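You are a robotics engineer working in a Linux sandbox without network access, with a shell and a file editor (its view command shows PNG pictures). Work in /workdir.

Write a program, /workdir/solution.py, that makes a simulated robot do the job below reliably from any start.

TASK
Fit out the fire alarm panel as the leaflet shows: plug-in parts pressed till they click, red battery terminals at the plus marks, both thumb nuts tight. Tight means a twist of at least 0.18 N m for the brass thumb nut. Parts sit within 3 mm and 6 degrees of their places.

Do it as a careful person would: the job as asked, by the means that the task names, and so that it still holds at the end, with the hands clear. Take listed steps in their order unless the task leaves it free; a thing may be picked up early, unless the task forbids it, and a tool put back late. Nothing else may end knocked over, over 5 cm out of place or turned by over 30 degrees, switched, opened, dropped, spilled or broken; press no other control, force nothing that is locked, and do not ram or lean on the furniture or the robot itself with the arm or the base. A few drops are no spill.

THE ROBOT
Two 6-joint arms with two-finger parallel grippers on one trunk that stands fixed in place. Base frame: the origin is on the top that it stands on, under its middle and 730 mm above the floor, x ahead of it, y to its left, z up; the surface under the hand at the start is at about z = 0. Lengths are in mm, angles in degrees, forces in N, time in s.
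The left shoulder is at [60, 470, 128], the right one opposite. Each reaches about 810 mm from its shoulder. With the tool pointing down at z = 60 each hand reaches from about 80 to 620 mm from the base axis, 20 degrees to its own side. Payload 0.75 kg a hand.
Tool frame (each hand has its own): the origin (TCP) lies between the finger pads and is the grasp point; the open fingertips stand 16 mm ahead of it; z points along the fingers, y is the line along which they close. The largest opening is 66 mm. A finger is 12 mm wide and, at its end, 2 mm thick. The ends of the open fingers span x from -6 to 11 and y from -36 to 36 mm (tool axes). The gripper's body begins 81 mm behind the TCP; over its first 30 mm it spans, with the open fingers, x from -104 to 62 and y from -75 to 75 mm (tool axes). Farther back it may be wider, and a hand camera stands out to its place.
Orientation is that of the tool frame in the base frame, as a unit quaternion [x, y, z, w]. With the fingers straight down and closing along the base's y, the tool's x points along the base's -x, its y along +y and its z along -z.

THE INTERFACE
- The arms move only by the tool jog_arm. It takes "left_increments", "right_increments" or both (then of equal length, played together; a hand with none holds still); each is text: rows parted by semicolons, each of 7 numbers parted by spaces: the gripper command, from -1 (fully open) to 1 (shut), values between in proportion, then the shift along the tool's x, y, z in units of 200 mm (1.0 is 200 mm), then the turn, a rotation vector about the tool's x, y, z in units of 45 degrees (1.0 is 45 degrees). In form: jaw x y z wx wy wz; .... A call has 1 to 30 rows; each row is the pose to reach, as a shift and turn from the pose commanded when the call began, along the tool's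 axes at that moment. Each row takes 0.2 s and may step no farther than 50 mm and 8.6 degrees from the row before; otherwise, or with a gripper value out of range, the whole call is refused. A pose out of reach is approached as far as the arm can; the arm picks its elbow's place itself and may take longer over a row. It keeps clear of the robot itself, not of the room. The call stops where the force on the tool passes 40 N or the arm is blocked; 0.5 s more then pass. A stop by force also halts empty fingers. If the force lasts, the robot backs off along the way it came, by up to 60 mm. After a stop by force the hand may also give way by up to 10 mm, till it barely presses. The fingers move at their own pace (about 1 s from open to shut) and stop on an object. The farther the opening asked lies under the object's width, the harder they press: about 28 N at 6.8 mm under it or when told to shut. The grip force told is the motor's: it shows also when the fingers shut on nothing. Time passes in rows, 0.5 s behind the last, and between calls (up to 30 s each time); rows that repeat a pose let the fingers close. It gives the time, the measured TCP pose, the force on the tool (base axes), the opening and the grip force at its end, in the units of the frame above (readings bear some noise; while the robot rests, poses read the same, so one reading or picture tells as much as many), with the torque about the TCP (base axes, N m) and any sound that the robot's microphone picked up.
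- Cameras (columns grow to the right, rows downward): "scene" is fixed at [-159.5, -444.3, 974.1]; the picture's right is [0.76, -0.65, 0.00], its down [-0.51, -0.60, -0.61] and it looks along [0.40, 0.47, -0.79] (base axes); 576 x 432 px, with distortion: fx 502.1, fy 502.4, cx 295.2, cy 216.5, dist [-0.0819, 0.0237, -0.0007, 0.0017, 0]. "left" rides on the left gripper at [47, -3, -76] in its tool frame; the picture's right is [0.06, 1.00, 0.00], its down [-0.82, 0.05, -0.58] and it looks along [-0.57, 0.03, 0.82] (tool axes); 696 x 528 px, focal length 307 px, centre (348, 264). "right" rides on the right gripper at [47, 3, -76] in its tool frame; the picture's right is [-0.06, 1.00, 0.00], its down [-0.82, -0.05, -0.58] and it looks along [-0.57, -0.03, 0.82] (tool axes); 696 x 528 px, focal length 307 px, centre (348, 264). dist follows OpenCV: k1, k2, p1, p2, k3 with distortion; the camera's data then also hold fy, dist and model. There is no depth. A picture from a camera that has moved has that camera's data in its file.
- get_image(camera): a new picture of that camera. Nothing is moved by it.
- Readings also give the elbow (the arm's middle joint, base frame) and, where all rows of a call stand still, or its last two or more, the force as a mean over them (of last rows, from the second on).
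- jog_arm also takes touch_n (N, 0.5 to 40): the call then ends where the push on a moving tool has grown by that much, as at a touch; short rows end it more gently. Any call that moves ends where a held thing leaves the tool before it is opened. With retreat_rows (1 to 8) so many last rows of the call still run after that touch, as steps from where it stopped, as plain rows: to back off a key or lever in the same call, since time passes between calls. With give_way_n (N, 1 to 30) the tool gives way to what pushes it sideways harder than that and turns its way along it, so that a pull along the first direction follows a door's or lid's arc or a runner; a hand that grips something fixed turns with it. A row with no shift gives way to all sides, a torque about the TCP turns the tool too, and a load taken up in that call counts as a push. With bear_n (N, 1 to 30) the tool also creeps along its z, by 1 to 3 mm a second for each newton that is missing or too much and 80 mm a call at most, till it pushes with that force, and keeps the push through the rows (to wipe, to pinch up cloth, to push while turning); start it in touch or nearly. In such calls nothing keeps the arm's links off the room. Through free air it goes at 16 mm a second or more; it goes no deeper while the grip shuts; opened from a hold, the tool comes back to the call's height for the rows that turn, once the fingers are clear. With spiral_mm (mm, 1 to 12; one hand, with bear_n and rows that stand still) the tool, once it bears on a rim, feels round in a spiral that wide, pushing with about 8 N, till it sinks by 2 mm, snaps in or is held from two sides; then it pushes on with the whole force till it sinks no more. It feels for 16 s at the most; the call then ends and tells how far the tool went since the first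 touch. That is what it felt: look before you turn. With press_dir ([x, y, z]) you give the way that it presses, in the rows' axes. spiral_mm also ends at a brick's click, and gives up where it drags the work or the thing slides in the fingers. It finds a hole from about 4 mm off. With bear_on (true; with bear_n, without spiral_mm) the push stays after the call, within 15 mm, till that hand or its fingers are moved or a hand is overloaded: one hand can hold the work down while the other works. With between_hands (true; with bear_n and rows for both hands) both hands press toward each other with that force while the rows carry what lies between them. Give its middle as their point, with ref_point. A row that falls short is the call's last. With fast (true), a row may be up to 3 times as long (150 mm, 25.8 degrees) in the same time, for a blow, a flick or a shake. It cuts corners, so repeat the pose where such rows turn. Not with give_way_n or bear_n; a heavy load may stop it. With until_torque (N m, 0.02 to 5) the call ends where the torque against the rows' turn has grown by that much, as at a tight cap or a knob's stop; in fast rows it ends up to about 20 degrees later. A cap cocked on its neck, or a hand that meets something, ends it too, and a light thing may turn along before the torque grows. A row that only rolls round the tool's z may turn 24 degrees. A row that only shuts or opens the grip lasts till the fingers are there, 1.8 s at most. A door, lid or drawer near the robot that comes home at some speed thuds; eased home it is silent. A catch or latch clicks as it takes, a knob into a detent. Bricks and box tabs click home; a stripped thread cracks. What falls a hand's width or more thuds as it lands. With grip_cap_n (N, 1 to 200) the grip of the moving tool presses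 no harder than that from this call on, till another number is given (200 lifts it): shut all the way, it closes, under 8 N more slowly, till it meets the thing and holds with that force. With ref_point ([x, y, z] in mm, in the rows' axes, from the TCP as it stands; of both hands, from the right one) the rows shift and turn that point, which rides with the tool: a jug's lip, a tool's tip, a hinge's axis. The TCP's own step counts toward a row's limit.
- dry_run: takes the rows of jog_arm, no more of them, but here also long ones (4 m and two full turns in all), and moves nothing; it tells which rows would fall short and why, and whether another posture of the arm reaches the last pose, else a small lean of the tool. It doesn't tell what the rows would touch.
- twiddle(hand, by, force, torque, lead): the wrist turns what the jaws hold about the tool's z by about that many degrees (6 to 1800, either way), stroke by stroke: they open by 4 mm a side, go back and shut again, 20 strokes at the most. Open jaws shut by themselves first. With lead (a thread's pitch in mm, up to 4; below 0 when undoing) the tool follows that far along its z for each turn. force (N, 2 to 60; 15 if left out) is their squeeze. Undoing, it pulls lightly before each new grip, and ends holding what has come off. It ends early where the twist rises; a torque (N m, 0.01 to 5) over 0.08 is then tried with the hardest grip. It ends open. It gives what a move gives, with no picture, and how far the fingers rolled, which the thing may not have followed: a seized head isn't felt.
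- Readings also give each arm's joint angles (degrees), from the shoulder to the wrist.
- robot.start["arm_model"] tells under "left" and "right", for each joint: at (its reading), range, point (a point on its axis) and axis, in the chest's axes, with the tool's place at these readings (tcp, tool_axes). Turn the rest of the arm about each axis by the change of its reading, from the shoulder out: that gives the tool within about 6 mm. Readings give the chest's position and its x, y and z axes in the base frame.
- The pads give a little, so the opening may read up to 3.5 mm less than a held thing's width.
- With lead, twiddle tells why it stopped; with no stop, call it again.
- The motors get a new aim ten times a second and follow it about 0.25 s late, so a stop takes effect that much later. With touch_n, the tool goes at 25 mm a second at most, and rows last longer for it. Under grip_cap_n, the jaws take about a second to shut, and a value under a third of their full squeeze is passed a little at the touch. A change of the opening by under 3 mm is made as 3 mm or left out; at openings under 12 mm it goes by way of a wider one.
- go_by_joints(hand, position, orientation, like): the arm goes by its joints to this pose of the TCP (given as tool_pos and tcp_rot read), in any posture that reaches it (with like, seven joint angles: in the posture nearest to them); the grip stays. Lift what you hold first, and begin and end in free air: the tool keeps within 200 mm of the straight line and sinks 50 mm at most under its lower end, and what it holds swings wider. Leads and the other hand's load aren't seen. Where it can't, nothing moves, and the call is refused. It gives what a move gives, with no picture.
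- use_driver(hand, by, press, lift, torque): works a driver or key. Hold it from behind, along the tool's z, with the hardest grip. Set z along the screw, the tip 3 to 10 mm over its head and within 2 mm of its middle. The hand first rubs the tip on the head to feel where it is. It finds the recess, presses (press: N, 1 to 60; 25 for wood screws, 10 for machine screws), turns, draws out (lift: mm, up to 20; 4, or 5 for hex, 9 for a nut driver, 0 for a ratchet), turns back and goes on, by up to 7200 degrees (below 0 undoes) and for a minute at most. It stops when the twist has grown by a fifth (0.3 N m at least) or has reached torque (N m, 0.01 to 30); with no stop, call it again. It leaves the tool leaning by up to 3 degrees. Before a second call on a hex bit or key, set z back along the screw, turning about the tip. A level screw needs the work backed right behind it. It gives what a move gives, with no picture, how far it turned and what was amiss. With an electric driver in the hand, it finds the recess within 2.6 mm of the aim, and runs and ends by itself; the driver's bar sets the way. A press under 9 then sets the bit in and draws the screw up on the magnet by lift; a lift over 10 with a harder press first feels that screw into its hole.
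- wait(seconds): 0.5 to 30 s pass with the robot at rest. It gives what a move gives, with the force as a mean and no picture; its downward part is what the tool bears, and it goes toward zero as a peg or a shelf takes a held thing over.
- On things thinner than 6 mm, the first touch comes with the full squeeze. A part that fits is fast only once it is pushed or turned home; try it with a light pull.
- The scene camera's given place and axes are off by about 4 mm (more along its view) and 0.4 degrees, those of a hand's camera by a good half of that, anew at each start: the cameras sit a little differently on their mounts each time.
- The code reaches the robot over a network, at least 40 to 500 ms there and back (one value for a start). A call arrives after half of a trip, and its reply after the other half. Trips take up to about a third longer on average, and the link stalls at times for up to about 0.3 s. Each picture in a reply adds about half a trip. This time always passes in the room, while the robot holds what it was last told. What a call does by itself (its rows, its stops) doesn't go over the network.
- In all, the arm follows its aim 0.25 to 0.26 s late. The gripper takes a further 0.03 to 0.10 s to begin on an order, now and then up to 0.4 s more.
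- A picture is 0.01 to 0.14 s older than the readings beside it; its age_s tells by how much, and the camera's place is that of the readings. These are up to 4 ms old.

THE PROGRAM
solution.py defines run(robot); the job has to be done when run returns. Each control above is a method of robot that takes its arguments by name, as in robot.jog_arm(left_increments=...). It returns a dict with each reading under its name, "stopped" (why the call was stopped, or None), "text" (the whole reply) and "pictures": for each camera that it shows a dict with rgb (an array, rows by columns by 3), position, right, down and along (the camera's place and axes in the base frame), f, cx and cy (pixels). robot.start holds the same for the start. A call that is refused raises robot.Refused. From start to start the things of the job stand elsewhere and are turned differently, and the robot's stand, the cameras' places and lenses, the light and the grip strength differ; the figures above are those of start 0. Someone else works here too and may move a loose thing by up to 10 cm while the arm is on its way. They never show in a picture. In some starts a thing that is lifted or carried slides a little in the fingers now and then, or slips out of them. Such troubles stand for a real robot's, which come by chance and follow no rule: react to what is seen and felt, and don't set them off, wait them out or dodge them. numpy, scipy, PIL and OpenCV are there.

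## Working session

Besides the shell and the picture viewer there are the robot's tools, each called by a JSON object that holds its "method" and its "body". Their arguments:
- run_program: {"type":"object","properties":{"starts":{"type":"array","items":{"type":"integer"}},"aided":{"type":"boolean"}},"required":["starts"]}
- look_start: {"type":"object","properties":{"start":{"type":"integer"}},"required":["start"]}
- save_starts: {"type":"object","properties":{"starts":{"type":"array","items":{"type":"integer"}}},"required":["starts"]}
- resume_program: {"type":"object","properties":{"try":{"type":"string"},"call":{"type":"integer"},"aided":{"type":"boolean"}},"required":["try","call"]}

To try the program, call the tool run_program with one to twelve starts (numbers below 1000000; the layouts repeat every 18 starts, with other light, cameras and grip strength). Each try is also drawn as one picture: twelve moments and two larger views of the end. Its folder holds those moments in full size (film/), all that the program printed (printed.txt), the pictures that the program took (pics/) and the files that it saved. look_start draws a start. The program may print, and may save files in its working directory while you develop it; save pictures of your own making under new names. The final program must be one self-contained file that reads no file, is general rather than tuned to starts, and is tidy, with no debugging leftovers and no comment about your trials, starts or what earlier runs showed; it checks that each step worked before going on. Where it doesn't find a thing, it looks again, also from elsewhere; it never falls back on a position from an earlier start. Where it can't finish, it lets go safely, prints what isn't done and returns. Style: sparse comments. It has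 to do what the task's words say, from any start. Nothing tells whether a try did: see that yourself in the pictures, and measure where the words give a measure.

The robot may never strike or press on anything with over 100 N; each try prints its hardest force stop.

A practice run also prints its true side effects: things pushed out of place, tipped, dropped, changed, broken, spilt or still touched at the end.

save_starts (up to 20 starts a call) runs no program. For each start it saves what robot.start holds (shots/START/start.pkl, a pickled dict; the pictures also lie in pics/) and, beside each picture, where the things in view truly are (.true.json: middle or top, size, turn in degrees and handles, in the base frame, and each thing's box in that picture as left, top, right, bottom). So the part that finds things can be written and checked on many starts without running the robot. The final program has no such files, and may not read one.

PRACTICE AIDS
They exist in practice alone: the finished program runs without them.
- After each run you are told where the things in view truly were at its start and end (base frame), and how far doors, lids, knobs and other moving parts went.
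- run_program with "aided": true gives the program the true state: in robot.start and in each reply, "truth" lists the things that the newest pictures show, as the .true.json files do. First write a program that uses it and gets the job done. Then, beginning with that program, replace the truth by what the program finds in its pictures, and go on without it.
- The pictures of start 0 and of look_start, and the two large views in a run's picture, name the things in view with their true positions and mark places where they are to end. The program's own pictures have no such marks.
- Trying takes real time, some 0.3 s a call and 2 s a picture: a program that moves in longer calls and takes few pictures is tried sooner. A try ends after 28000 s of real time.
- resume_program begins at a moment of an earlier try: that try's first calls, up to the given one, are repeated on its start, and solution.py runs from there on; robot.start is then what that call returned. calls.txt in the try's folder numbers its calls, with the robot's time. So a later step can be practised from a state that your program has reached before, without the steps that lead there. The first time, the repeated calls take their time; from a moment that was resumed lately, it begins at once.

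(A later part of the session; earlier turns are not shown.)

```bash
cd /workdir; cat src/20_edges.py src/25_detect.py src/27_held.py
```

```text
# ---------------------------------------------------------------- fitting models to pictures

class View:
    """A hand camera's picture, with the pose that it is believed to have."""

    def __init__(self, picture, camera, mount, gap):
        self.camera, self.mount, self.gap = camera, mount, gap
        self.f, self.centre = picture['f'], np.array([picture['cx'], picture['cy']], float)
        self.image = picture['rgb'].astype(np.float32)
        self.height, self.width = self.image.shape[:2]
        self.free = ~self.covered([solid.moved(self.tool) for solid in finger_solids(gap)], 4, True)

    @property
    def tool(self):
        return self.camera @ inv(self.mount)

    @property
    def eye(self):
        return self.camera[:3, 3]

    def table_tint(self):
        """The camera's colour cast, from the grey table to the sides of the robot."""
        uv = np.stack(np.meshgrid(np.arange(2, self.width, 5), np.arange(2, self.height, 5)), -1).reshape(-1, 2)
        x, y, _ = self.at_height(uv, 0).T
        uv = uv[self.free[uv[:, 1], uv[:, 0]] & (x > 120) & (x < 560) & (np.abs(y) < 540) & (np.abs(y) > 240)]
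        colours = self.image[uv[:, 1], uv[:, 0]]
        return np.median(colours / (colours.mean(1, keepdims=True) + 1), 0) if len(uv) > 300 else np.ones(3)

    def balance(self, tint):
        """Scales the picture so that the table has its usual grey."""
        small = cv2.resize(self.image, None, fx=0.125, fy=0.125, interpolation=cv2.INTER_AREA) / tint
        level = small.mean(2)
        greys = level[(np.ptp(small, axis=2) < 0.04 * level) & (level > 75)]
        gain = TABLE[0] / np.percentile(greys, 60) if len(greys) > 250 else 0.95
        self.image *= (np.clip(gain, 0.55, 1.6) / tint).astype(np.float32)
        self.soft = cv2.GaussianBlur(self.image, (0, 0), 0.9)
        small, level = small * np.clip(gain, 0.55, 1.6), level * np.clip(gain, 0.55, 1.6)
        weight = ((np.ptp(small, axis=2) < 0.06 * level) & (level > 75) & (level < 155)).astype(float)[..., None]
        local = (cv2.GaussianBlur(small * weight, (0, 0), 6) + 0.01 * TABLE) \
            / (cv2.GaussianBlur(weight, (0, 0), 6)[..., None] + 0.01)
        self.even = self.soft * cv2.resize(TABLE / local, (self.width, self.height)).astype(np.float32)

    def project(self, points):
        seen = carry(inv(self.camera), points)
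        return seen[..., :2] / np.maximum(seen[..., 2:], 1.0) * self.f + self.centre

    def rays(self, pixels):
        flat = (np.asarray(pixels, float) - self.centre) / self.f
        return np.concatenate([flat, np.ones_like(flat[..., :1])], -1) @ self.camera[:3, :3].T

    def at_height(self, pixels, z):
        rays = self.rays(pixels)
        return self.eye + rays * (z - self.eye[2]) / np.minimum(rays[..., 2:], -1e-3)

    def shows(self, points, margin=5):
        uv = self.project(points)
        inside = ((uv >= margin) & (uv < np.array([self.width, self.height]) - margin)).all(-1)
        inside &= carry(inv(self.camera), points)[..., 2] > 15
        cell = np.where(inside[..., None], uv, 0).astype(int)
        return inside & self.free[cell[..., 1], cell[..., 0]]

    def covered(self, solids, grow=0, to_bottom=False):
        mask = np.zeros((self.height, self.width), np.uint8)
        for solid in solids:
            if carry(inv(self.camera), solid.corners)[:, 2].max() < 15:
                continue
            uv = np.clip(self.project(solid.corners), -4000, 4000)
            if to_bottom:
                uv = np.r_[uv, np.c_[uv[len(uv) // 2:, 0], np.full(len(uv) // 2, self.height)]]
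            cv2.fillConvexPoly(mask, cv2.convexHull(np.round(uv).astype(np.int32)), 1)
        return cv2.dilate(mask, np.ones((2 * grow + 1,) * 2, np.uint8)) > 0

    def box(self, points, grow=0):
        uv = self.project(points)
        return uv.min(0) - grow, uv.max(0) + grow

    def scenery(self, solids, low=(0, 0), high=(696, 528)):
        """A model of those solids that reach into this part of the picture."""
        boxes = [self.box(solid.corners) for solid in solids]
        solids = [solid for solid, (a, b) in zip(solids, boxes) if (a < high).all() and (b > low).all()]
        return Model(solids) if solids else None

    def sees(self, points, solids, margin=5):
        """Which points show in the picture and are hidden by none of the solids."""
        shown, scenery = self.shows(points, margin), self.scenery(solids)
        if scenery and shown.any():
            depth = carry(inv(self.camera), points[shown])[:, 2]
            shown[shown] = scenery.cast(self, np.eye(4), self.project(points[shown]))[2] > depth - 3
        return shown

    def sample(self, pixels, image=None):
        grid = np.asarray(pixels, np.float32).reshape(len(pixels), -1, 2)
        values = cv2.remap(self.image if image is None else image, grid, None, cv2.INTER_LINEAR,
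                           borderMode=cv2.BORDER_REPLICATE)
        return values.reshape(*np.shape(pixels)[:-1], -1)


class Model:
    """Solids whose edges can be looked for in a picture."""

    def __init__(self, solids):
        self.solids = solids
        counts = [len(s.levels) for s in solids]
        self.first = np.cumsum([0] + counts[:-1])
        self.owner = np.repeat(np.arange(len(solids)), counts)
        self.normals = np.vstack([s.normals for s in solids]).astype(np.float32)
        self.levels = np.concatenate([s.levels for s in solids]).astype(np.float32)
        self.colours = np.array([s.colour for s in solids], float)[self.owner]
        self.opaque = np.array([s.colour != CLEAR for s in solids])[self.owner]
        self.edges = np.vstack([s.edges for s in solids])
        self.edge_owner = np.repeat(np.arange(len(solids)), [len(s.edges) for s in solids])
        self.corners = np.vstack([s.corners for s in solids])

    def cast(self, view, T, pixels):
        """The solid (or -1), the face and the depth seen at these pixels."""
        slope = (view.rays(pixels) @ T[:3, :3]).astype(np.float32) @ self.normals.T
        slope[np.abs(slope) < 1e-9] = 1e-9
        reach = (self.levels - self.normals @ carry(inv(T), view.eye).astype(np.float32)) / slope
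        entries = np.where(slope < 0, reach, -1e9)
        enter = np.maximum.reduceat(entries, self.first, 1)
        leave = np.minimum.reduceat(np.where(slope > 0, reach, 1e9), self.first, 1)
        enter = np.where((enter < leave) & (enter > 0), enter, 1e9)
        solid, depth = enter.argmin(1), enter.min(1)
        face = np.where(self.owner == solid[:, None], entries, -2e9).argmax(1)
        return np.where(depth < 1e8, solid, -1), face, depth

    def shades(self, T):
        return self.colours * (1 - 0.42 * self.opaque * np.clip(1 - self.normals @ T[2, :3], 0, 1))[:, None]

    def marks(self, view, T, spacing, scenery=None):
        """Visible points on the edges: place, normal in the picture, colour step, solids on both sides."""
        start, along = self.edges[:, 0], self.edges[:, 1] - self.edges[:, 0]
        ends = np.clip(view.project(carry(T, self.edges)), -700, 1400)
        length = np.linalg.norm(ends[:, 1] - ends[:, 0], axis=1)
        count = np.maximum(np.round(length / spacing), length > spacing / 2).astype(int)
        edge = np.repeat(np.arange(len(count)), count)
        part = (np.arange(len(edge)) - np.repeat(np.cumsum(count) - count, count) + 0.5) / count[edge]
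        points = start[edge] + along[edge] * part[:, None]
        keep = view.shows(carry(T, points))
        points, edge = points[keep], edge[keep]
        uv = view.project(carry(T, points))
        normal = unit(view.project(carry(T, points + 0.01 * along[edge])) - uv)[:, ::-1] * [-1, 1]
        depth = carry(inv(view.camera) @ T, points)[:, 2]
        own, clear, step, sides = False, True, 0, []
        for side in (-1, 1):
            solid, face, seen = self.cast(view, T, uv + 0.6 * side * normal)
            colour = np.where(solid[:, None] < 0, TABLE, self.shades(T)[face])
            own = own | (solid == self.edge_owner[edge]) & (np.abs(seen - depth) < 3)
            if scenery:
                _, face, other = scenery.cast(view, np.eye(4), uv + 1.5 * side * normal)
                colour = np.where((other < seen - 3)[:, None], scenery.shades(np.eye(4))[face], colour)
                seen = np.minimum(seen, other + 1)
            clear, step = clear & (seen > depth - 3), step + side * colour
            sides.append(solid)
        keep = own & clear & (np.linalg.norm(step, axis=1) > 12)
        return points[keep], normal[keep], step[keep], np.stack(sides, 1)[keep]


def find_edges(view, pixels, normals, steps, reach, signed):
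    """The shift along each normal to the edge that fits the colour step best, and its weight."""
    run = np.arange(-reach - 1, reach + 1.01, 0.5)
    line = pixels[:, None] + normals[:, None] * run[:, None]
    tangent = (normals[:, ::-1] * [1, -1])[:, None]
    profile = sum(view.sample(line + tangent * k) for k in (-1.5, 0, 1.5)) / 3
    change, run = profile[:, 3:] - profile[:, :-3], (run[3:] + run[:-3]) / 2
    gain = np.where(signed[:, None], (change * unit(steps)[:, None]).sum(2), np.linalg.norm(change, axis=2))
    peak = (gain[:, 1:-1] >= gain[:, 2:]) & (gain[:, 1:-1] > gain[:, :-2])
    score = np.where(peak, gain[:, 1:-1] * (1 - 0.5 * (run[1:-1] / reach) ** 2), -1)
    best, row = score.argmax(1) + 1, np.arange(len(pixels))
    a, b, c = gain[row, best - 1], gain[row, best], gain[row, best + 1]
    found = (score.max(1) > 3.5) & (b > 0.1 * signed * np.linalg.norm(steps, axis=1))
    moves = run[best] + 0.5 * np.clip((a - c) / (2 * (a - 2 * b + c) - 1e-9), -0.5, 0.5)
    return moves, np.where(found, np.minimum(b / 25, 1), 0)


class Fit:
    """A model's pose refined on a picture's edges, under a Gaussian prior on its twist from the guess."""

    def __init__(self, model, view, guess, spread, reaches=(6, 4, 2.5, 2), spacing=5, scenery=None, choose=None):
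        spread = np.asarray(spread, float)
        prior = np.linalg.inv(spread) if spread.ndim == 2 else np.diag(spread ** -2)
        self.pose, self.share, self.count, self.information, marked = guess, 0.0, 0, np.zeros((6, 6)), None
        for reach in reaches:
            if marked is None or np.abs(offset(self.pose, marked) / [4, 4, 4, 2, 2, 2]).max() > 1:
                marked = self.pose
                points, normals, steps, sides = model.marks(view, marked, spacing, scenery)
                use, signed = choose(points, steps, sides) if choose else (np.ones(len(points), bool),) * 2
                points, normals, steps, sides, signed = (a[use] for a in (points, normals, steps, sides, signed))
            if len(points) < 8:
                self.share, self.count = 0.0, 0
                return
            pixels = view.project(carry(self.pose, points))
            moves, strength = find_edges(view, pixels, normals, steps, reach, signed)
            goal = (pixels * normals).sum(1) + moves
            for softness in (1.0, 0.5, 0.33, 0.33):
                world = carry(self.pose, points)
                seen = carry(inv(view.camera), world)
                miss = goal - (view.project(world) * normals).sum(1)
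                pull = np.c_[normals, -(normals * seen[:, :2]).sum(1) / seen[:, 2]] * view.f / seen[:, 2:]
                pull = pull @ view.camera[:3, :3].T
                J = np.c_[pull, np.radians(np.cross(world - self.pose[:3, 3], pull))]
                weight = 2.5 * strength / (1 + (miss / (softness * reach)) ** 2) ** 2
                self.information = J.T @ (J * weight[:, None])
                wish = J.T @ (weight * miss) + prior @ offset(guess, self.pose)
                self.pose = nudge(self.pose, np.linalg.solve(self.information + prior, wish))
            self.points, self.sides, self.count = points, sides, len(points)
            self.matched = (strength > 0) & (np.abs(miss) < 1)
            self.share = float(self.matched.mean())


def best_of(model, view, guesses, reach, spacing=14):
    """Among poses, each slid over the picture by up to reach pixels, the one that lies best on edges."""
    soft = cv2.GaussianBlur(view.image, (0, 0), 1.5)
    slopes = np.concatenate([cv2.Sobel(soft, -1, 1, 0), cv2.Sobel(soft, -1, 0, 1)], 2) * view.free[..., None] / 8
    points, normals, steps, _ = model.marks(view, guesses[0], spacing)
    if len(points) < 20:
        return guesses[0]
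    wanted = np.c_[unit(steps) * normals[:, :1], unit(steps) * normals[:, 1:]].astype(np.float32)
    slides = np.array(list(itertools.product(np.arange(-reach, reach + 1, 2), repeat=2)))
    found = []
    for guess in guesses:
        pixels = np.round(view.project(carry(guess, points))).astype(int)
        cell = np.clip(pixels + slides[:, None], 0, [view.width - 1, view.height - 1])
        score = np.clip((slopes[cell[..., 1], cell[..., 0]] * wanted).sum(2), -6, 6).mean(1)
        found.append((score.max(), guess, slides[score.argmax()]))
    _, guess, slide = max(found, key=lambda item: item[0])
    middle = carry(guess, points).mean(0)
    return shift(*(view.at_height(view.project(middle) + slide, middle[2]) - middle)) @ guess


# ---------------------------------------------------------------- recognising loose parts

def likeness(rgb, colour, light, sheen=0.0, tolerance=4.0):
    """How well pixels fit a surface of this colour under some light in that range, from 0 to 1."""
    colour = np.array(colour, np.float32)
    level, hue = rgb.mean(-1), colour - colour.mean()
    tinge = rgb - level[..., None]
    lit = np.clip(tinge @ hue / (hue @ hue) if size(hue) > 20 else level / colour.mean(), *light)
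    rest = level - lit * colour.mean()
    rest -= np.clip(rest, -5 - sheen / 4, sheen)
    off = ((tinge - lit[..., None] * hue) ** 2).sum(-1) / (tolerance + 0.13 * lit * size(hue)) ** 2
    return np.exp(-0.5 * (off + (rest / 6) ** 2))


def surface(rgb, kind, solid, facing_up):
    if kind is COVER:
        blue = (rgb[..., 2] - rgb[..., 0]) / (rgb.mean(-1) + 1)
        tinted = np.clip((blue - 0.015) / 0.04, 0, 1) * likeness(rgb, solid.colour, (0.5, 1.3), 0, 12)
        return np.maximum(tinted, 0.8 * (rgb.min(-1) > 185))
    if max(solid.colour) < 80 and solid is not kind.solids[0]:
        return likeness(rgb, solid.colour, (0.25, 1.9 if facing_up else 1.3), 5, 6)
    light = kind.light if facing_up else (0.27 * kind.light[0], 0.7 * kind.light[1] - 0.25 * (kind is RELAY))
    sheen = kind.sheen if solid is kind.solids[0] else 60
    return likeness(rgb, solid.colour, light, sheen if facing_up else 0.6 * sheen, kind.tolerance)


def bare(rgb, kind):
    return 1 - surface(rgb, kind, kind.solids[0], True) if kind is COVER else likeness(rgb, TABLE, (0.6, 1.1), 0, 5)


class Patch:
    """A piece of a picture round a place, with the evidence for each of a kind's surfaces."""

    def __init__(self, view, kind, place, slack, solids):
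        self.view, self.kind, self.model = view, kind, Model(kind.solids)
        radius = size(kind.extent) / 2
        cube = np.array(list(itertools.product((-1, 1), repeat=3))) * 0.8
        inner, outer = view.box(place + cube * (radius + 2)), view.box(place + cube * (radius + 2 + slack))
        self.step = max(np.sqrt(np.prod(inner[1] - inner[0])) / (46 if radius < 40 else 80), 1)
        self.rim = int(np.clip((inner[0] - outer[0]).max() / self.step, 1, 40))
        count = np.minimum(((inner[1] - inner[0]) / self.step).astype(int), 160) + 2 * self.rim
        self.pixels = inner[0] + (np.stack(np.meshgrid(*map(np.arange, count)), -1) - self.rim) * self.step
        self.scenery = view.scenery(solids, *outer)
        self.shown = view.sample(self.pixels, np.pad(view.free[1:-1, 1:-1], 1).astype(np.float32))[..., 0] > 0.5
        ground = self.shown.copy()
        if self.scenery:
            depth = self.scenery.cast(view, np.eye(4), self.pixels.reshape(-1, 2))[2].reshape(ground.shape)
            ground &= depth > 1e8
            self.shown &= depth > carry(inv(view.camera), place)[2] - 3
        rgb = view.sample(self.pixels, view.soft)
        greys = rgb[ground & (np.ptp(rgb, axis=2) < 0.09 * rgb.mean(2)) & (rgb.mean(2) > 68)]
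        self.rgb = rgb = rgb * (TABLE / np.median(greys, 0) if len(greys) > 0.15 * ground.size else np.ones(3))
        self.likes = np.array([surface(rgb, kind, solid, up) for solid in kind.solids for up in (False, True)])
        other = np.maximum(bare(rgb, kind), 0.35)
        gains = self.likes - other
        self.gains = (np.concatenate([gains, -np.maximum(gains[:2].max(0), 0)[None] * ground]) * self.shown)

    def window(self, maps):
        return maps[..., self.rim:-self.rim, self.rim:-self.rim]

    def labels(self, T):
        """Which surface each pixel of the window would show; the last label is a band round the part."""
        pixels = self.pixels[self.rim:-self.rim, self.rim:-self.rim]
        solid, face, _ = self.model.cast(self.view, T, pixels.reshape(-1, 2))
        labels = np.where(solid < 0, -1, 2 * solid + (self.model.normals @ T[2, :3] > 0.7)[face])
        labels = labels.reshape(pixels.shape[:2])
        band = cv2.dilate((labels >= 0).astype(np.uint8), np.ones((7, 7), np.uint8)) > 0
        return np.where(band & (labels < 0), len(self.gains) - 1, labels)

    def slide(self, T, level):
        """The best score within the slack, and the pose that has it: as high as before, or as far from the camera."""
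        labels = self.labels(T)
        scores = sum(cv2.matchTemplate(gain.astype(np.float32), (labels == i).astype(np.float32), cv2.TM_CCORR)
                     for i, gain in enumerate(self.gains))
        row, column = np.unravel_index(scores.argmax(), scores.shape)
        centre = carry(T, self.kind.centre)
        pixel = self.view.project(centre) + (np.array([column, row]) - self.rim) * self.step
        place = self.view.at_height(pixel, centre[2]) if level else \
            self.view.eye + unit(self.view.rays(pixel)) * size(centre - self.view.eye)
        return scores.max(), shift(*(place - centre)) @ T

    def judge(self, T):
        """The score, the share of the part that looks right, the share of it in view, and the spill round it."""
        labels, shown = self.labels(T), self.window(self.shown)
        body, band = (labels >= 0) & (labels < len(self.likes)), labels == len(self.likes)
        gains = np.take_along_axis(self.window(self.gains), np.maximum(labels, 0)[None], 0)[0] * (labels >= 0)
        likes = np.take_along_axis(self.window(self.likes), np.clip(labels, 0, len(self.likes) - 1)[None], 0)[0]
        core = (cv2.erode(body.astype(np.uint8), np.ones((3, 3), np.uint8)) > 0) & shown
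        if core.sum() < 12:
            return 0, 0, 0, 1
        return gains.sum(), likes[core].mean(), shown[body].mean(), -gains[band].mean()


def rests_of(kind):
    if kind is BAR:
        return [(UPRIGHT, 180), ((0, 1, 0), 180)]
    if kind is BATTERY:
        return [(up, 360) for up in (UPRIGHT, (0, 1, 0), (1, 0, 0), (-1, 0, 0))]
    if kind is COVER:
        return [(UPRIGHT, 180)]
    if kind.round:
        return [(UPRIGHT, 1), ((0, 1, 0), 360), ((0, 0, -1), 1)]
    return [(UPRIGHT, 180), ((0, 1, 0), 360), ((1, 0, 0), 360), ((0, 0, -1), 180)]


def locate(view, kind, guesses, slack, solids, spread=(4, 4, 1.0, 0.4, 0.4, 6), level=True):
    """The part near one of the guessed poses, or None."""
    place = np.mean([carry(T, kind.centre) for T in guesses], 0)
    patch = Patch(view, kind, place, slack, solids)
    centred, found = Model([solid.moved(shift(*-kind.centre)) for solid in kind.solids]), []
    ranked, tried = sorted((patch.slide(T, level) for T in guesses), key=lambda item: -item[0]), collections.Counter()
    for score, T in ranked:
        up = Thing(kind, T).up
        if score <= 0 or tried[up] > 2 or score < (0.8 if tried[up] else 0.6) * ranked[0][0]:
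            continue
        tried[up] += 1
        reaches = np.maximum(np.array([3, 2, 1.2, 1, 1]) * patch.step, 2).round()
        fit = Fit(centred, view, T @ shift(*kind.centre), spread, reaches, max(patch.step * 1.5, 2.5), patch.scenery)
        T = fit.pose @ shift(*-kind.centre)
        score, right, shown, spill = patch.judge(T)
        found.append((score * fit.share, T, fit.share, right, shown, spill))
    DBG['last'] = (0, 0, 0, 0, patch, guesses[0], [])  # DBG
    if not found:
        return None
    _, T, share, right, shown, spill = max(found, key=lambda item: item[0])
    DBG['last'] = (share, right, shown, spill, patch, T, [f[0] for f in found])  # DBG
    if share < 0.55 or right < 0.5 or shown < 0.55 or spill > (0.3 if kind is BATTERY else 0.17):
        return None
    return Thing(kind, T, share * right * shown * (1 - spill), size(view.eye - place))


def blobs(view, kind, ground):
    """Places where the kind's colour shows in about the right amount."""
    ground = ground[::2, ::2]
    rgb, mask = view.even[::2, ::2][ground], np.zeros(ground.shape, np.uint8)
    mask[ground] = np.maximum(*(surface(rgb, kind, kind.solids[0], up) for up in (False, True))) - bare(rgb, kind) > 0.4
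    _, _, stats, middles = cv2.connectedComponentsWithStats(cv2.morphologyEx(mask, cv2.MORPH_OPEN, np.ones((2, 2), np.uint8)))
    a, b, c = sorted(kind.extent)
    for area, middle in zip(stats[1:, 4], middles[1:] * 2):
        place = view.at_height(middle, a * 0.7)
        ray = carry(inv(view.camera), place)
        area *= (2 * ray[2] / view.f) ** 2 * ray[2] / size(ray)
        if 0.25 * a * c < area < 1.3 * (a * b + b * c + a * c) and size(ray) < 420:
            yield place


def search(view, kind, place, solids):
    step = 7.5 if kind.extent[0] > 60 else 15
    guesses = [shift(*place[:2]) @ turn('z', yaw) @ kind.resting(up)
               for up, span in rests_of(kind) for yaw in np.arange(0, span, step)]
    DBG['searches'] = DBG.get('searches', 0) + 1  # DBG
    return locate(view, kind, guesses, 8 + 0.2 * kind.extent[0], solids)


def any_edge(points, steps, sides):
    return np.ones(len(points), bool), np.zeros(len(points), bool)


def in_fingers(view, kind, expected):
    """How a part sits in the hand, and how sure that is. The hand shades it, so edges of either sign count."""
    model, pads = Model(kind.solids), view.tool @ shift(*(TIP - [0, 0, 6]))
    points, normals, _, _ = model.marks(view, view.tool @ expected, 4)
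    soft = cv2.GaussianBlur(np.sqrt(view.image + 10), (0, 0), 1.1)
    slopes = np.concatenate([cv2.Sobel(soft, -1, 1, 0), cv2.Sobel(soft, -1, 0, 1)], 2)
    local, found = carry(inv(pads) @ view.tool @ expected, points), []
    slides = np.array(list(itertools.product(np.arange(-8, 8.1, 0.5), (-0.6, 0, 0.6), np.arange(-9, 9.1, 0.75))))
    for angle in np.arange(-21, 21.1, 3):
        places = carry(pads, carry(turn('y', angle), local) + slides[:, None])
        cell = np.clip(np.round(view.project(places)).astype(int), 0, [view.width - 1, view.height - 1])
        slope = slopes[cell[..., 1], cell[..., 0]]
        across = np.linalg.norm(slope[..., :3] * normals[:, :1] + slope[..., 3:] * normals[:, 1:], axis=2)
        along = np.linalg.norm(slope[..., :3] * normals[:, 1:] - slope[..., 3:] * normals[:, :1], axis=2)
        scores = np.clip((across - along) / 1.2, 0, 1).mean(1)
        scores -= 0.08 * np.minimum(np.hypot(np.linalg.norm(slides / [3, 3, 5], axis=1), angle / 6), 1.5)
        found.append((scores.max(), angle, slides[scores.argmax()]))
    score, angle, slide = max(found, key=lambda item: item[0])
    start = pads @ shift(*slide) @ turn('y', angle) @ inv(pads) @ view.tool @ expected
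    axes = np.kron(np.eye(2), pads[:3, :3])
    spread = axes @ np.diag(np.array([1.5, 0.4, 1.5, 0.5, 1.5, 0.5]) ** 2) @ axes.T
    fit = Fit(Model([solid.moved(inv(pads) @ start) for solid in kind.solids]), view, pads, spread, (3, 2, 2), 3, choose=any_edge)
    DBG['held'] = (score, angle, slide, fit.share)  # DBG
    return inv(view.tool) @ fit.pose @ inv(pads) @ start, fit.share
```

```bash
cd /workdir; cat src/40_world.py src/50_plan.py
```

```text
# ---------------------------------------------------------------- what stands where

WORK_AREA = np.array([[-440, -456], [340, 560]])
LEAFLET_WIDTH, LEAFLET_HEIGHT, LEAFLET_LEAN = 420, 297, 30


def block(x0, x1, y0, y1, top):
    return shift((x0 + x1) / 2, (y0 + y1) / 2), np.array([(x1 - x0) / 2, (y1 - y0) / 2, top]), 0


def post(place, radius, top):
    return shift(*place[:2]), np.array([radius, radius, top]), radius


def solid_of(box, colour=BLACK):
    T, half, rounding = box
    outline = circle(0, 0, 2 * half[0], 10) if rounding else rectangle(0, 0, *2 * half[:2])
    return prism(outline, -half[2] * (T[2, 3] > 0), half[2], colour).moved(T)


def corners_of(box, scale=1.0):
    return carry(box[0], np.array(list(itertools.product((-1, 1), repeat=3))) * box[1] * scale)


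class Space:
    """Obstacles: boxes, each a pose, three half lengths and the radius of its edges along z."""

    def __init__(self, boxes):
        poses, self.halves, self.radii = map(np.array, zip(*boxes))
        self.axes, self.places = poses[:, :3, :3], poses[:, None, :3, 3]

    def distances(self, points, chosen=slice(None)):
        over = np.abs((points - self.places[chosen]) @ self.axes[chosen]) - self.halves[chosen, None]
        radii = self.radii[chosen, None]
        flat = np.hypot(np.maximum(over[..., 0] + radii, 0), np.maximum(over[..., 1] + radii, 0)) - radii
        return np.hypot(np.maximum(flat, 0), np.maximum(over[..., 2], 0))

    def clearance(self, points):
        """Each point's distance from the nearest obstacle, at least where that is under 60 mm."""
        middle = points.mean(0, keepdims=True)
        near = self.distances(middle)[:, 0] < np.linalg.norm(points - middle, axis=1).max() + 60
        return self.distances(points, near).min(0, initial=200)


def find_leaflet(views):
    """The pose of the leaflet's foot, from its pale outline in several views."""
    t, lean = np.linspace(0.04, 0.96, 14), np.radians(LEAFLET_LEAN)
    slope, across = np.array([np.sin(lean), 0, np.cos(lean)]), np.array([0, 1.0, 0])
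    outline = np.r_[np.outer(t - 0.5, across) * LEAFLET_WIDTH,
                    np.vstack([np.outer(t, slope) * LEAFLET_HEIGHT + side * across * LEAFLET_WIDTH / 2 for side in (-1, 1)])]
    inward = np.repeat([slope, across, -across], len(t), 0)
    pictures = [cv2.GaussianBlur(view.image @ np.float32([2.3, 0.3, -1.6]), (0, 0), 1.5) for view in views]
    for view, picture in zip(views, pictures):
        picture[~view.free | view.covered([solid_of(block(-100, 100, -165, 165, RIM_TOP))], 2)] = np.nan
    best = np.array([148.0, 0.0, 0.0])
    for spans, steps, width in (((48, 120, 12), (6, 8, 3), 6), ((8, 10, 3), (2, 2, 0.75), 3)):
        tries = best + np.array(list(itertools.product(*(np.arange(-a, a + 0.1, b) for a, b in zip(spans, steps)))))
        tries = tries[tries[:, 0] - 165 * np.abs(np.radians(tries[:, 2])) > 92]
        poses = np.array([shift(x, y) @ turn('z', yaw) for x, y, yaw in tries])
        inner, outer = ((outline + side * width * inward) @ poses[:, :3, :3].transpose(0, 2, 1) + poses[:, None, :3, 3]
                        for side in (1, -1))
        scores = 0
        for view, picture in zip(views, pictures):
            step = view.sample(view.project(inner), picture) - view.sample(view.project(outer), picture)
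            scores += np.nansum(np.clip(step[..., 0], -30, 30) * view.shows(inner), 1)
        best = tries[scores.argmax()]
    log('leaflet', best, scores.max())  # DBG
    return shift(*best[:2]) @ turn('z', best[2])


class World:
    def __init__(self, arms, leaflet):
        self.arms, self.things = arms, []
        self.panel = panel_solids()
        face = leaflet @ turn('y', LEAFLET_LEAN) @ shift(30, 0, LEAFLET_HEIGHT / 2)
        self.leaflet = face, np.array([31, LEAFLET_WIDTH / 2 + 2, LEAFLET_HEIGHT / 2]), 0
        behind = leaflet @ shift(160), np.array([90, LEAFLET_WIDTH / 2, 110]), 0
        self.stands = [post(arms[0].base[:3, 3], radius, top) for radius, top in ((52, 50), (40, 900))]
        for arm in arms:
            self.stands += [post(carry(arm.base, arm.shoulder), radius, top) for radius, top in ((104, 22), (72, 200))]
        (_, y0), (x1, y1) = WORK_AREA
        beyond = [block(x1, 900, -900, 900, 900), block(-900, x1, y1 + 30, 900, 130),
                  block(-170, x1, -900, y0, 88), block(125, x1, -900, y0 - 10, 300)]
        tray = [block(-100, 100, -165, 165, BLOCK_TOP), block(-74, -42, 63, 141, BLOCK_TOP + SOCKET_DEPTH)]
        tray += [block(x - 2, x + 2, -165, 165, RIM_TOP) for x in (-98.5, 98.5)]
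        tray += [block(-100, 100, y - 2, y + 2, RIM_TOP) for y in (-163.5, 163.5)]
        self.studs = [post((0, y), 3, STUD_TOP) for y in STUDS]
        self.fixed = [self.leaflet, behind, *self.stands, *beyond, *tray, *self.studs]
        lugs = [block(-13, 13, y - 12, y + 12, 2) for y in (-174, 174)]
        self.backdrop = [solid_of(box, (175, 170, 160)) for box in (self.leaflet, behind, *lugs)]
        self.backdrop += map(solid_of, self.stands)

    def loose(self, kind=None):
        return [thing for thing in self.things if not thing.fitted and kind in (None, thing.kind)]

    def missing(self):
        return [kind for kind in KINDS if sum(thing.kind is kind for thing in self.things) < kind.count]

    def solids(self, but=None):
        return self.panel + self.backdrop + [s for thing in self.things if thing is not but for s in thing.solids()]

    def space(self, arm, but=None):
        other = self.arms[1 - self.arms.index(arm)]
        idle = other.rest_pose() @ shift(-25, 0, -100), np.array([95, 80, 120]), 0
        return Space([*self.fixed, idle, *(thing.box() for thing in self.things if thing is not but)])

    def ground(self, view):
        """The pixels that should show the bare table."""
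        pixels = np.stack(np.meshgrid(np.arange(0, view.width, 4), np.arange(0, view.height, 4)), -1)
        places = view.at_height(pixels + 1.5, 10)[..., :2]
        inside = ((places > WORK_AREA[0]) & (places < WORK_AREA[1])).all(-1).astype(np.uint8)
        inside = cv2.resize(inside, (view.width, view.height), interpolation=cv2.INTER_NEAREST) > 0
        return inside & view.free & ~view.covered(self.solids(), 3)

    def take_in(self, view):
        """Follows the known loose parts in a view, and adds those that are new."""
        for thing in sorted(self.loose(), key=lambda thing: size(thing.centre - view.eye)):
            distance, solids = size(thing.centre - view.eye), self.solids(thing)
            if distance > 380 or view.shows(corners_of(thing.box(), 0.8)).mean() < 0.6:
                continue
            seen = locate(view, thing.kind, [thing.pose], 9, solids)
            if seen:
                thing.misses = 0
                if seen.quality / distance > 0.8 * thing.quality / thing.distance or size(seen.centre - thing.centre) > 8:
                    thing.lay(seen.pose)
                    thing.quality, thing.distance = seen.quality, distance
            elif view.sees(corners_of(thing.box()), solids).all():
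                log('   missed', thing.kind.name, thing.centre, np.array(DBG['last'][:4]))  # DBG
                thing.misses += 1
                if thing.misses > 1:
                    self.things.remove(thing)
        ground, solids = self.ground(view), self.solids()
        if not ground.any():
            return
        found = [search(view, kind, place, solids) for kind in KINDS for place in blobs(view, kind, ground)]
        for thing in sorted(filter(None, found), key=lambda thing: -thing.quality):
            self.add(thing.lay(thing.pose))

    def add(self, thing):
        """Takes a find as real unless something better known stands in its place."""
        def overlaps(a, b):
            return Space([b]).clearance(np.r_[corners_of(a, 0.5), [a[0][:3, 3]]]).min() == 0

        rivals = [other for other in self.things if overlaps(thing.box(), other.box()) or overlaps(other.box(), thing.box())]
        if thing.quality > 0.4 and all(not other.fitted and other.quality < 0.85 * thing.quality for other in rivals) \
                and not any(overlaps(thing.box(), box) for box in (self.leaflet, *self.stands)):
            log('   new', thing.kind.name, thing.centre, thing.up, '%.2f' % thing.quality, [o.kind.name for o in rivals])  # DBG
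            self.things = [other for other in self.things if other not in rivals] + [thing]


# ---------------------------------------------------------------- choosing grips and ways

WIDEST, BACK_OFF, LIFT = 54, 42, 22
Plan = collections.namedtuple('Plan', 'cost arm grip width opening goal final')


def hand_outline(gap):
    """Points on the hand, in its own frame, and the room that each one needs."""
    sections, points = np.array(FINGER[::-1], float).T, []
    for z in (16, 12, 7, 1, -6, -14, -23, -33, -43, -52, -66):
        x0, x1, y0, y1 = (np.interp(z, sections[0], column) for column in sections[1:])
        points += [(x, side * (gap / 2 + y), z) for x in np.linspace(x0, x1, 4) for y in (y0, y1) for side in (-1, 1)]
    points += itertools.product((-38, -4, 30), np.linspace(-75, 75, 7), (-81, -100))
    camera = (54, -70), (42, -76), (62, -82), (55, -110), (-60, -84), (-83, -88), (-106, -92), (-118, -115), (-70, -130)
    points += [(x, y, z) for x, z in camera for y in (-25, 0, 25)]
    points += [(x, y, z) for x, y in circle(0, 0, 80, 8) for z in (-135, -175, -215)]
    points = np.array(points, float)
    return points, 1.5 + 0.06 * (TIP[2] - points[:, 2])


class Sweep:
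    """The room round an arm with its fingers at some gap, and perhaps with a load."""

    def __init__(self, arm, space, gap, load=None, extra=0.0):
        self.arm, self.space = arm, space
        self.points, self.needs = hand_outline(gap)
        if load is not None:
            counts = np.ceil(load[1] / 6).astype(int) + 1
            grid = carry(load[0], list(itertools.product(*map(np.linspace, -load[1], load[1], counts))))
            self.points, self.needs = np.r_[self.points, grid], np.r_[self.needs, np.full(len(grid), 3.0)]
        self.needs = self.needs + extra

    def room(self, q):
        """The least ratio of room to need; under 1 is too tight."""
        T = self.arm.tool(q)
        points = carry(T, self.points)
        forearm = np.linspace(carry(T, (0, 0, -HAND)), (self.arm.base @ self.arm.elbow(q))[:3, 3], 7)[:-2]
        return min((np.minimum(self.space.clearance(points), points[:, 2]) / self.needs).min(),
                   self.space.clearance(forearm).min() / 45)

    def cost(self, T):
        """How awkward it is to work at this tool pose, to back off from it and to lift; None where it can't be done."""
        arm = self.arm
        margin, room = arm.margin(T), 9.0
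        if margin < 0 or min(arm.margin(arm.reachable(P)) for P in (T @ shift(z=-BACK_OFF), shift(z=LIFT) @ T)) < 0:
            return None
        for share in (0, 0.3, 0.6, 1):
            room = min(room, self.room(arm.aim(arm.reachable(T @ shift(z=-share * BACK_OFF)))))
            if room < 1:
                return None
        return max(0, 1 - margin / 14) + max(0, 1 - (room - 1) / 0.8)

    def raised(self, T, height, back=0):
        T = self.arm.reachable(shift(-back, 0, max(height - T[2, 3], 0)) @ T)
        return np.clip(self.arm.aim(T), JOINT_LOW, JOINT_HIGH)

    def clear(self, stations, room):
        legs = zip(stations, stations[1:])
        return all(self.room(q) >= room for a, b in legs for q in self.arm.between(a, b, 18))

    def way(self, goal):
        """Joint vectors that lead up, across and down to the goal, no higher than need be."""
        arm, start, end = self.arm, self.arm.tool(), self.raised(goal, 0)
        rooms = [min(1, 0.85 * self.room(q)) for q in (arm.q, end)]
        options = itertools.product((0, 70, 90, 110, 135, 160, 200, 250, 310), (0, 70, -70, 140))
        for height, back in sorted(options, key=lambda option: option[0] + abs(option[1])):
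            a, b = self.raised(start, height), self.raised(goal, height)
            across = [a, self.raised(arm.tool((a + b) / 2), height, back), b] if back else [a, b]
            if self.clear(across, 1) and self.clear([arm.q, a], rooms[0]) and self.clear([end, b], rooms[1]):
                log('   way', height, back)  # DBG
                path = arm.between(arm.q, a, 18) + [q for p, r in zip(across, across[1:]) for q in arm.between(p, r, 29)]
                return path + [b] + arm.between(b, end, 14)
        raise Trouble('there is no clear way for the %s arm' % arm.side)


def next_up(kind, up):
    """The side to turn upward next, by a quarter turn about an axis that the fingers can span."""
    if up[2] == 0 and abs(np.cross(up, UPRIGHT) @ kind.extent) <= WIDEST:
        return UPRIGHT
    return (0, 1, 0) if up[2] and kind.extent[0] <= WIDEST else (1, 0, 0)


def grip_at(tip, across, direction, on_axis=False):
    axes = np.array([np.cross(across, direction), across, direction]).T
    return pose(axes, tip - axes @ (TIP * [not on_axis, 1, 1]))


def turning_grips(kind, up, new_up):
    """Grips that slant so far that the hand clears the table before and after a quarter turn."""
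    up, new_up = np.array(up), np.array(new_up)
    across = np.cross(up, new_up)
    for tilt, cost in ((38, 0), (35, 0.3), (41, 0.3), (32, 0.8)):
        direction = -up * np.cos(np.radians(tilt)) - new_up * np.sin(np.radians(tilt))
        tip = kind.centre + [0, 0, kind.foot / 2] + 5 * direction
        for axis, least in ((up, 2.6 + 5.1 * np.sin(np.radians(tilt))), (new_up, 7.0)):
            tip = tip + axis * max(0, least - (tip - kind.centre) @ axis - abs(kind.extent @ axis) / 2)
        yield cost, grip_at(tip, across, direction), abs(kind.extent @ across)


def level_grips(kind, up):
    """Grips from above."""
    up = np.array(up)
    height = abs(kind.extent @ up)
    for across in np.r_[np.eye(3), -np.eye(3)]:
        width, along = abs(kind.extent @ across), np.cross(across, up)
        if across @ up or width > WIDEST or kind.round and across[0] and up[2]:
            continue
        length = abs(kind.extent @ along)
        slides = (0, 12, -12, 20, -20, 27, -27) if length > 90 else (0,)
        for lean, slide, share in itertools.product((0, 10, -10, 20, -20, 30, -30), slides, (1, 0.65)):
            direction = -up * np.cos(np.radians(lean)) + along * np.sin(np.radians(lean))
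            depth = min(max(0.6 * height, 12), 20, height - 2.6 - 5.1 * abs(direction @ along) - 1.3 * kind.foot * up[2]) * share
            tip = kind.centre + up * (height / 2 - depth) + along * slide + (direction @ along) * along * depth / 2
            if up[2] == 0 and across[2] == 0:
                tip[2] += kind.foot / 2
            cost = (lean / 15) ** 2 + abs(slide) / 15 + 2 * (1 - share) + 0.4 * (width > length) + (across[2] != 0)
            if depth > 5 and (share == 1 or depth > 7.5):
                yield cost, grip_at(tip, across, direction, kind is NUT), width


class Planner:
    """Finds the next move of a part: into its place, or to a spot on the table from where that gets easier."""

    def __init__(self, world, thing, seats, avoid=()):
        self.world, self.thing, self.kind, self.avoid = world, thing, thing.kind, avoid
        self.spaces = {arm: world.space(arm, thing) for arm in world.arms}
        self.sweeps = {}
        self.endings = self.ways_in(seats)

    def cost(self, arm, gap, T):
        if (arm, gap) not in self.sweeps:
            self.sweeps[arm, gap] = Sweep(arm, self.spaces[arm], gap)
        return self.sweeps[arm, gap].cost(T)

    def ways_in(self, seats):
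        plans = []
        for cost, grip, width in sorted(level_grips(self.kind, UPRIGHT), key=lambda option: option[0]):
            if plans and cost > min(plans)[0] + 1.5 or self.kind is NUT and grip[2, 2] > -0.999:
                continue
            for arm, seat in itertools.product(self.world.arms, seats):
                more = self.cost(arm, width + 5, seat @ grip)
                if more is not None:
                    facing = 0.002 * abs(arm.aim(seat @ grip)[5]) + 1e-6 * len(plans)
                    plans.append(Plan(cost + more + facing, arm, grip, width, None, seat, True))
        return [plan for plan in sorted(plans) if plan.cost < min(plans).cost + 2][:16]

    def picks(self, T, plans):
        """Those plans that can start with the part at this pose, with the cost of that added."""
        spins = range(0, 360, 30) if self.kind.round and abs(T[2, 2]) > 0.9 else (0,)
        for plan, spin in itertools.product(plans, spins):
            grip = turn('z', spin) @ plan.grip
            for slack, penalty in ((14, 0), (8, 0.6)):
                opening = min(plan.width + slack, 66)
                more = self.cost(plan.arm, opening, T @ grip)
                if more is not None:
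                    more += penalty + 0.001 * abs(plan.arm.aim(T @ grip)[5])
                    more += 3 * sum(arm is plan.arm and size(P[:3] - (T @ grip)[:3]) < 6 and size(P[:3, :3] - (T @ grip)[:3, :3]) < 0.3
                                    for arm, P in self.avoid)
                    goal = None if plan.goal is None else plan.goal @ turn('z', -spin)
                    yield plan._replace(cost=plan.cost + more, grip=grip, opening=opening, goal=goal)
                    break

    def starts(self, grips):
        return [Plan(cost + 0.5 * (arm is not self.endings[0].arm), arm, grip, width, None, None, False)
                for cost, grip, width in grips for arm in self.world.arms]

    def onward(self, T):
        """The cost of the next pick if the part stood like this, or None."""
        up = Thing(self.kind, T).up
        plans = self.endings[:6] if up == UPRIGHT else self.starts(list(turning_grips(self.kind, up, next_up(self.kind, up)))[:1])
        plan = next(self.picks(T, plans), None)
        return plan and plan.cost - (self.endings[0].cost if up == UPRIGHT else 0)

    def spots(self):
        """Free places on the table, the handiest first."""
        (x0, y0), (_, y1) = WORK_AREA
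        grid = np.array(list(itertools.product(np.arange(x0 + 120, 140, 25.0), np.arange(y0 + 70, y1 - 90, 25.0), [5.0])))
        grid = np.r_[[[*self.thing.centre[:2], 5]], grid]
        free = Space([*self.world.fixed, block(-100, 100, -186, 186, 10),
                      *(thing.box() for thing in self.world.things if thing is not self.thing)]).distances(grid).min(0)
        free -= max(size(self.kind.extent[:2]), size(self.kind.extent[::2]) * (self.thing.up != UPRIGHT)) / 2
        costs = (np.linalg.norm(grid - self.thing.centre, axis=1) / 250 + np.maximum(0, 45 - free) / 25
                 + np.linalg.norm(grid - self.endings[0].goal[:3, 3], axis=1) / 500)
        return [(costs[i], grid[i]) for i in np.argsort(costs) if free[i] > 14]

    def move(self, grips, new_up):
        picks = sorted(self.picks(self.thing.pose, self.starts(grips)), key=lambda plan: plan.cost)
        picks = [plan for arm in self.world.arms for plan in [plan for plan in picks if plan.arm is arm][:3]]
        best = Plan(np.inf, *[None] * 6)
        for cost, spot in self.spots() if picks else ():
            if cost + min(plan.cost for plan in picks) > best.cost - 0.5:
                break
            for yaw in range(0, 360, 20):
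                goal = shift(*spot[:2]) @ turn('z', yaw) @ self.kind.resting(new_up)
                onward = self.onward(goal) if any(plan.arm.margin(goal @ plan.grip) > 0 for plan in picks) else None
                for plan in picks if onward is not None else ():
                    swing = size(plan.arm.aim(goal @ plan.grip) - plan.arm.aim(self.thing.pose @ plan.grip))
                    total = cost + plan.cost + onward + swing / 500
                    more = self.cost(plan.arm, plan.opening, goal @ plan.grip) if total < best.cost else None
                    if more is not None and total + more < best.cost:
                        best = plan._replace(cost=total + more, goal=goal)
        return best if best.arm else None

    def plan(self):
        kind, up = self.kind, self.thing.up
        if not self.endings:
            raise Trouble('no hand has room at the place of the %s' % kind.name)
        if up == UPRIGHT:
            plan = min(self.picks(self.thing.pose, self.endings), key=lambda plan: plan.cost, default=None)
            good = plan and plan.cost < self.endings[0].cost + 2.8
        else:
            plan = self.move(list(turning_grips(kind, up, next_up(kind, up))), next_up(kind, up))
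            good = plan and plan.cost < 5.5
        plan = plan if good else self.move(list(level_grips(kind, up)), up) or plan
        if not plan:
            raise Trouble('no hand can take the %s where it lies' % kind.name)
        return plan
```

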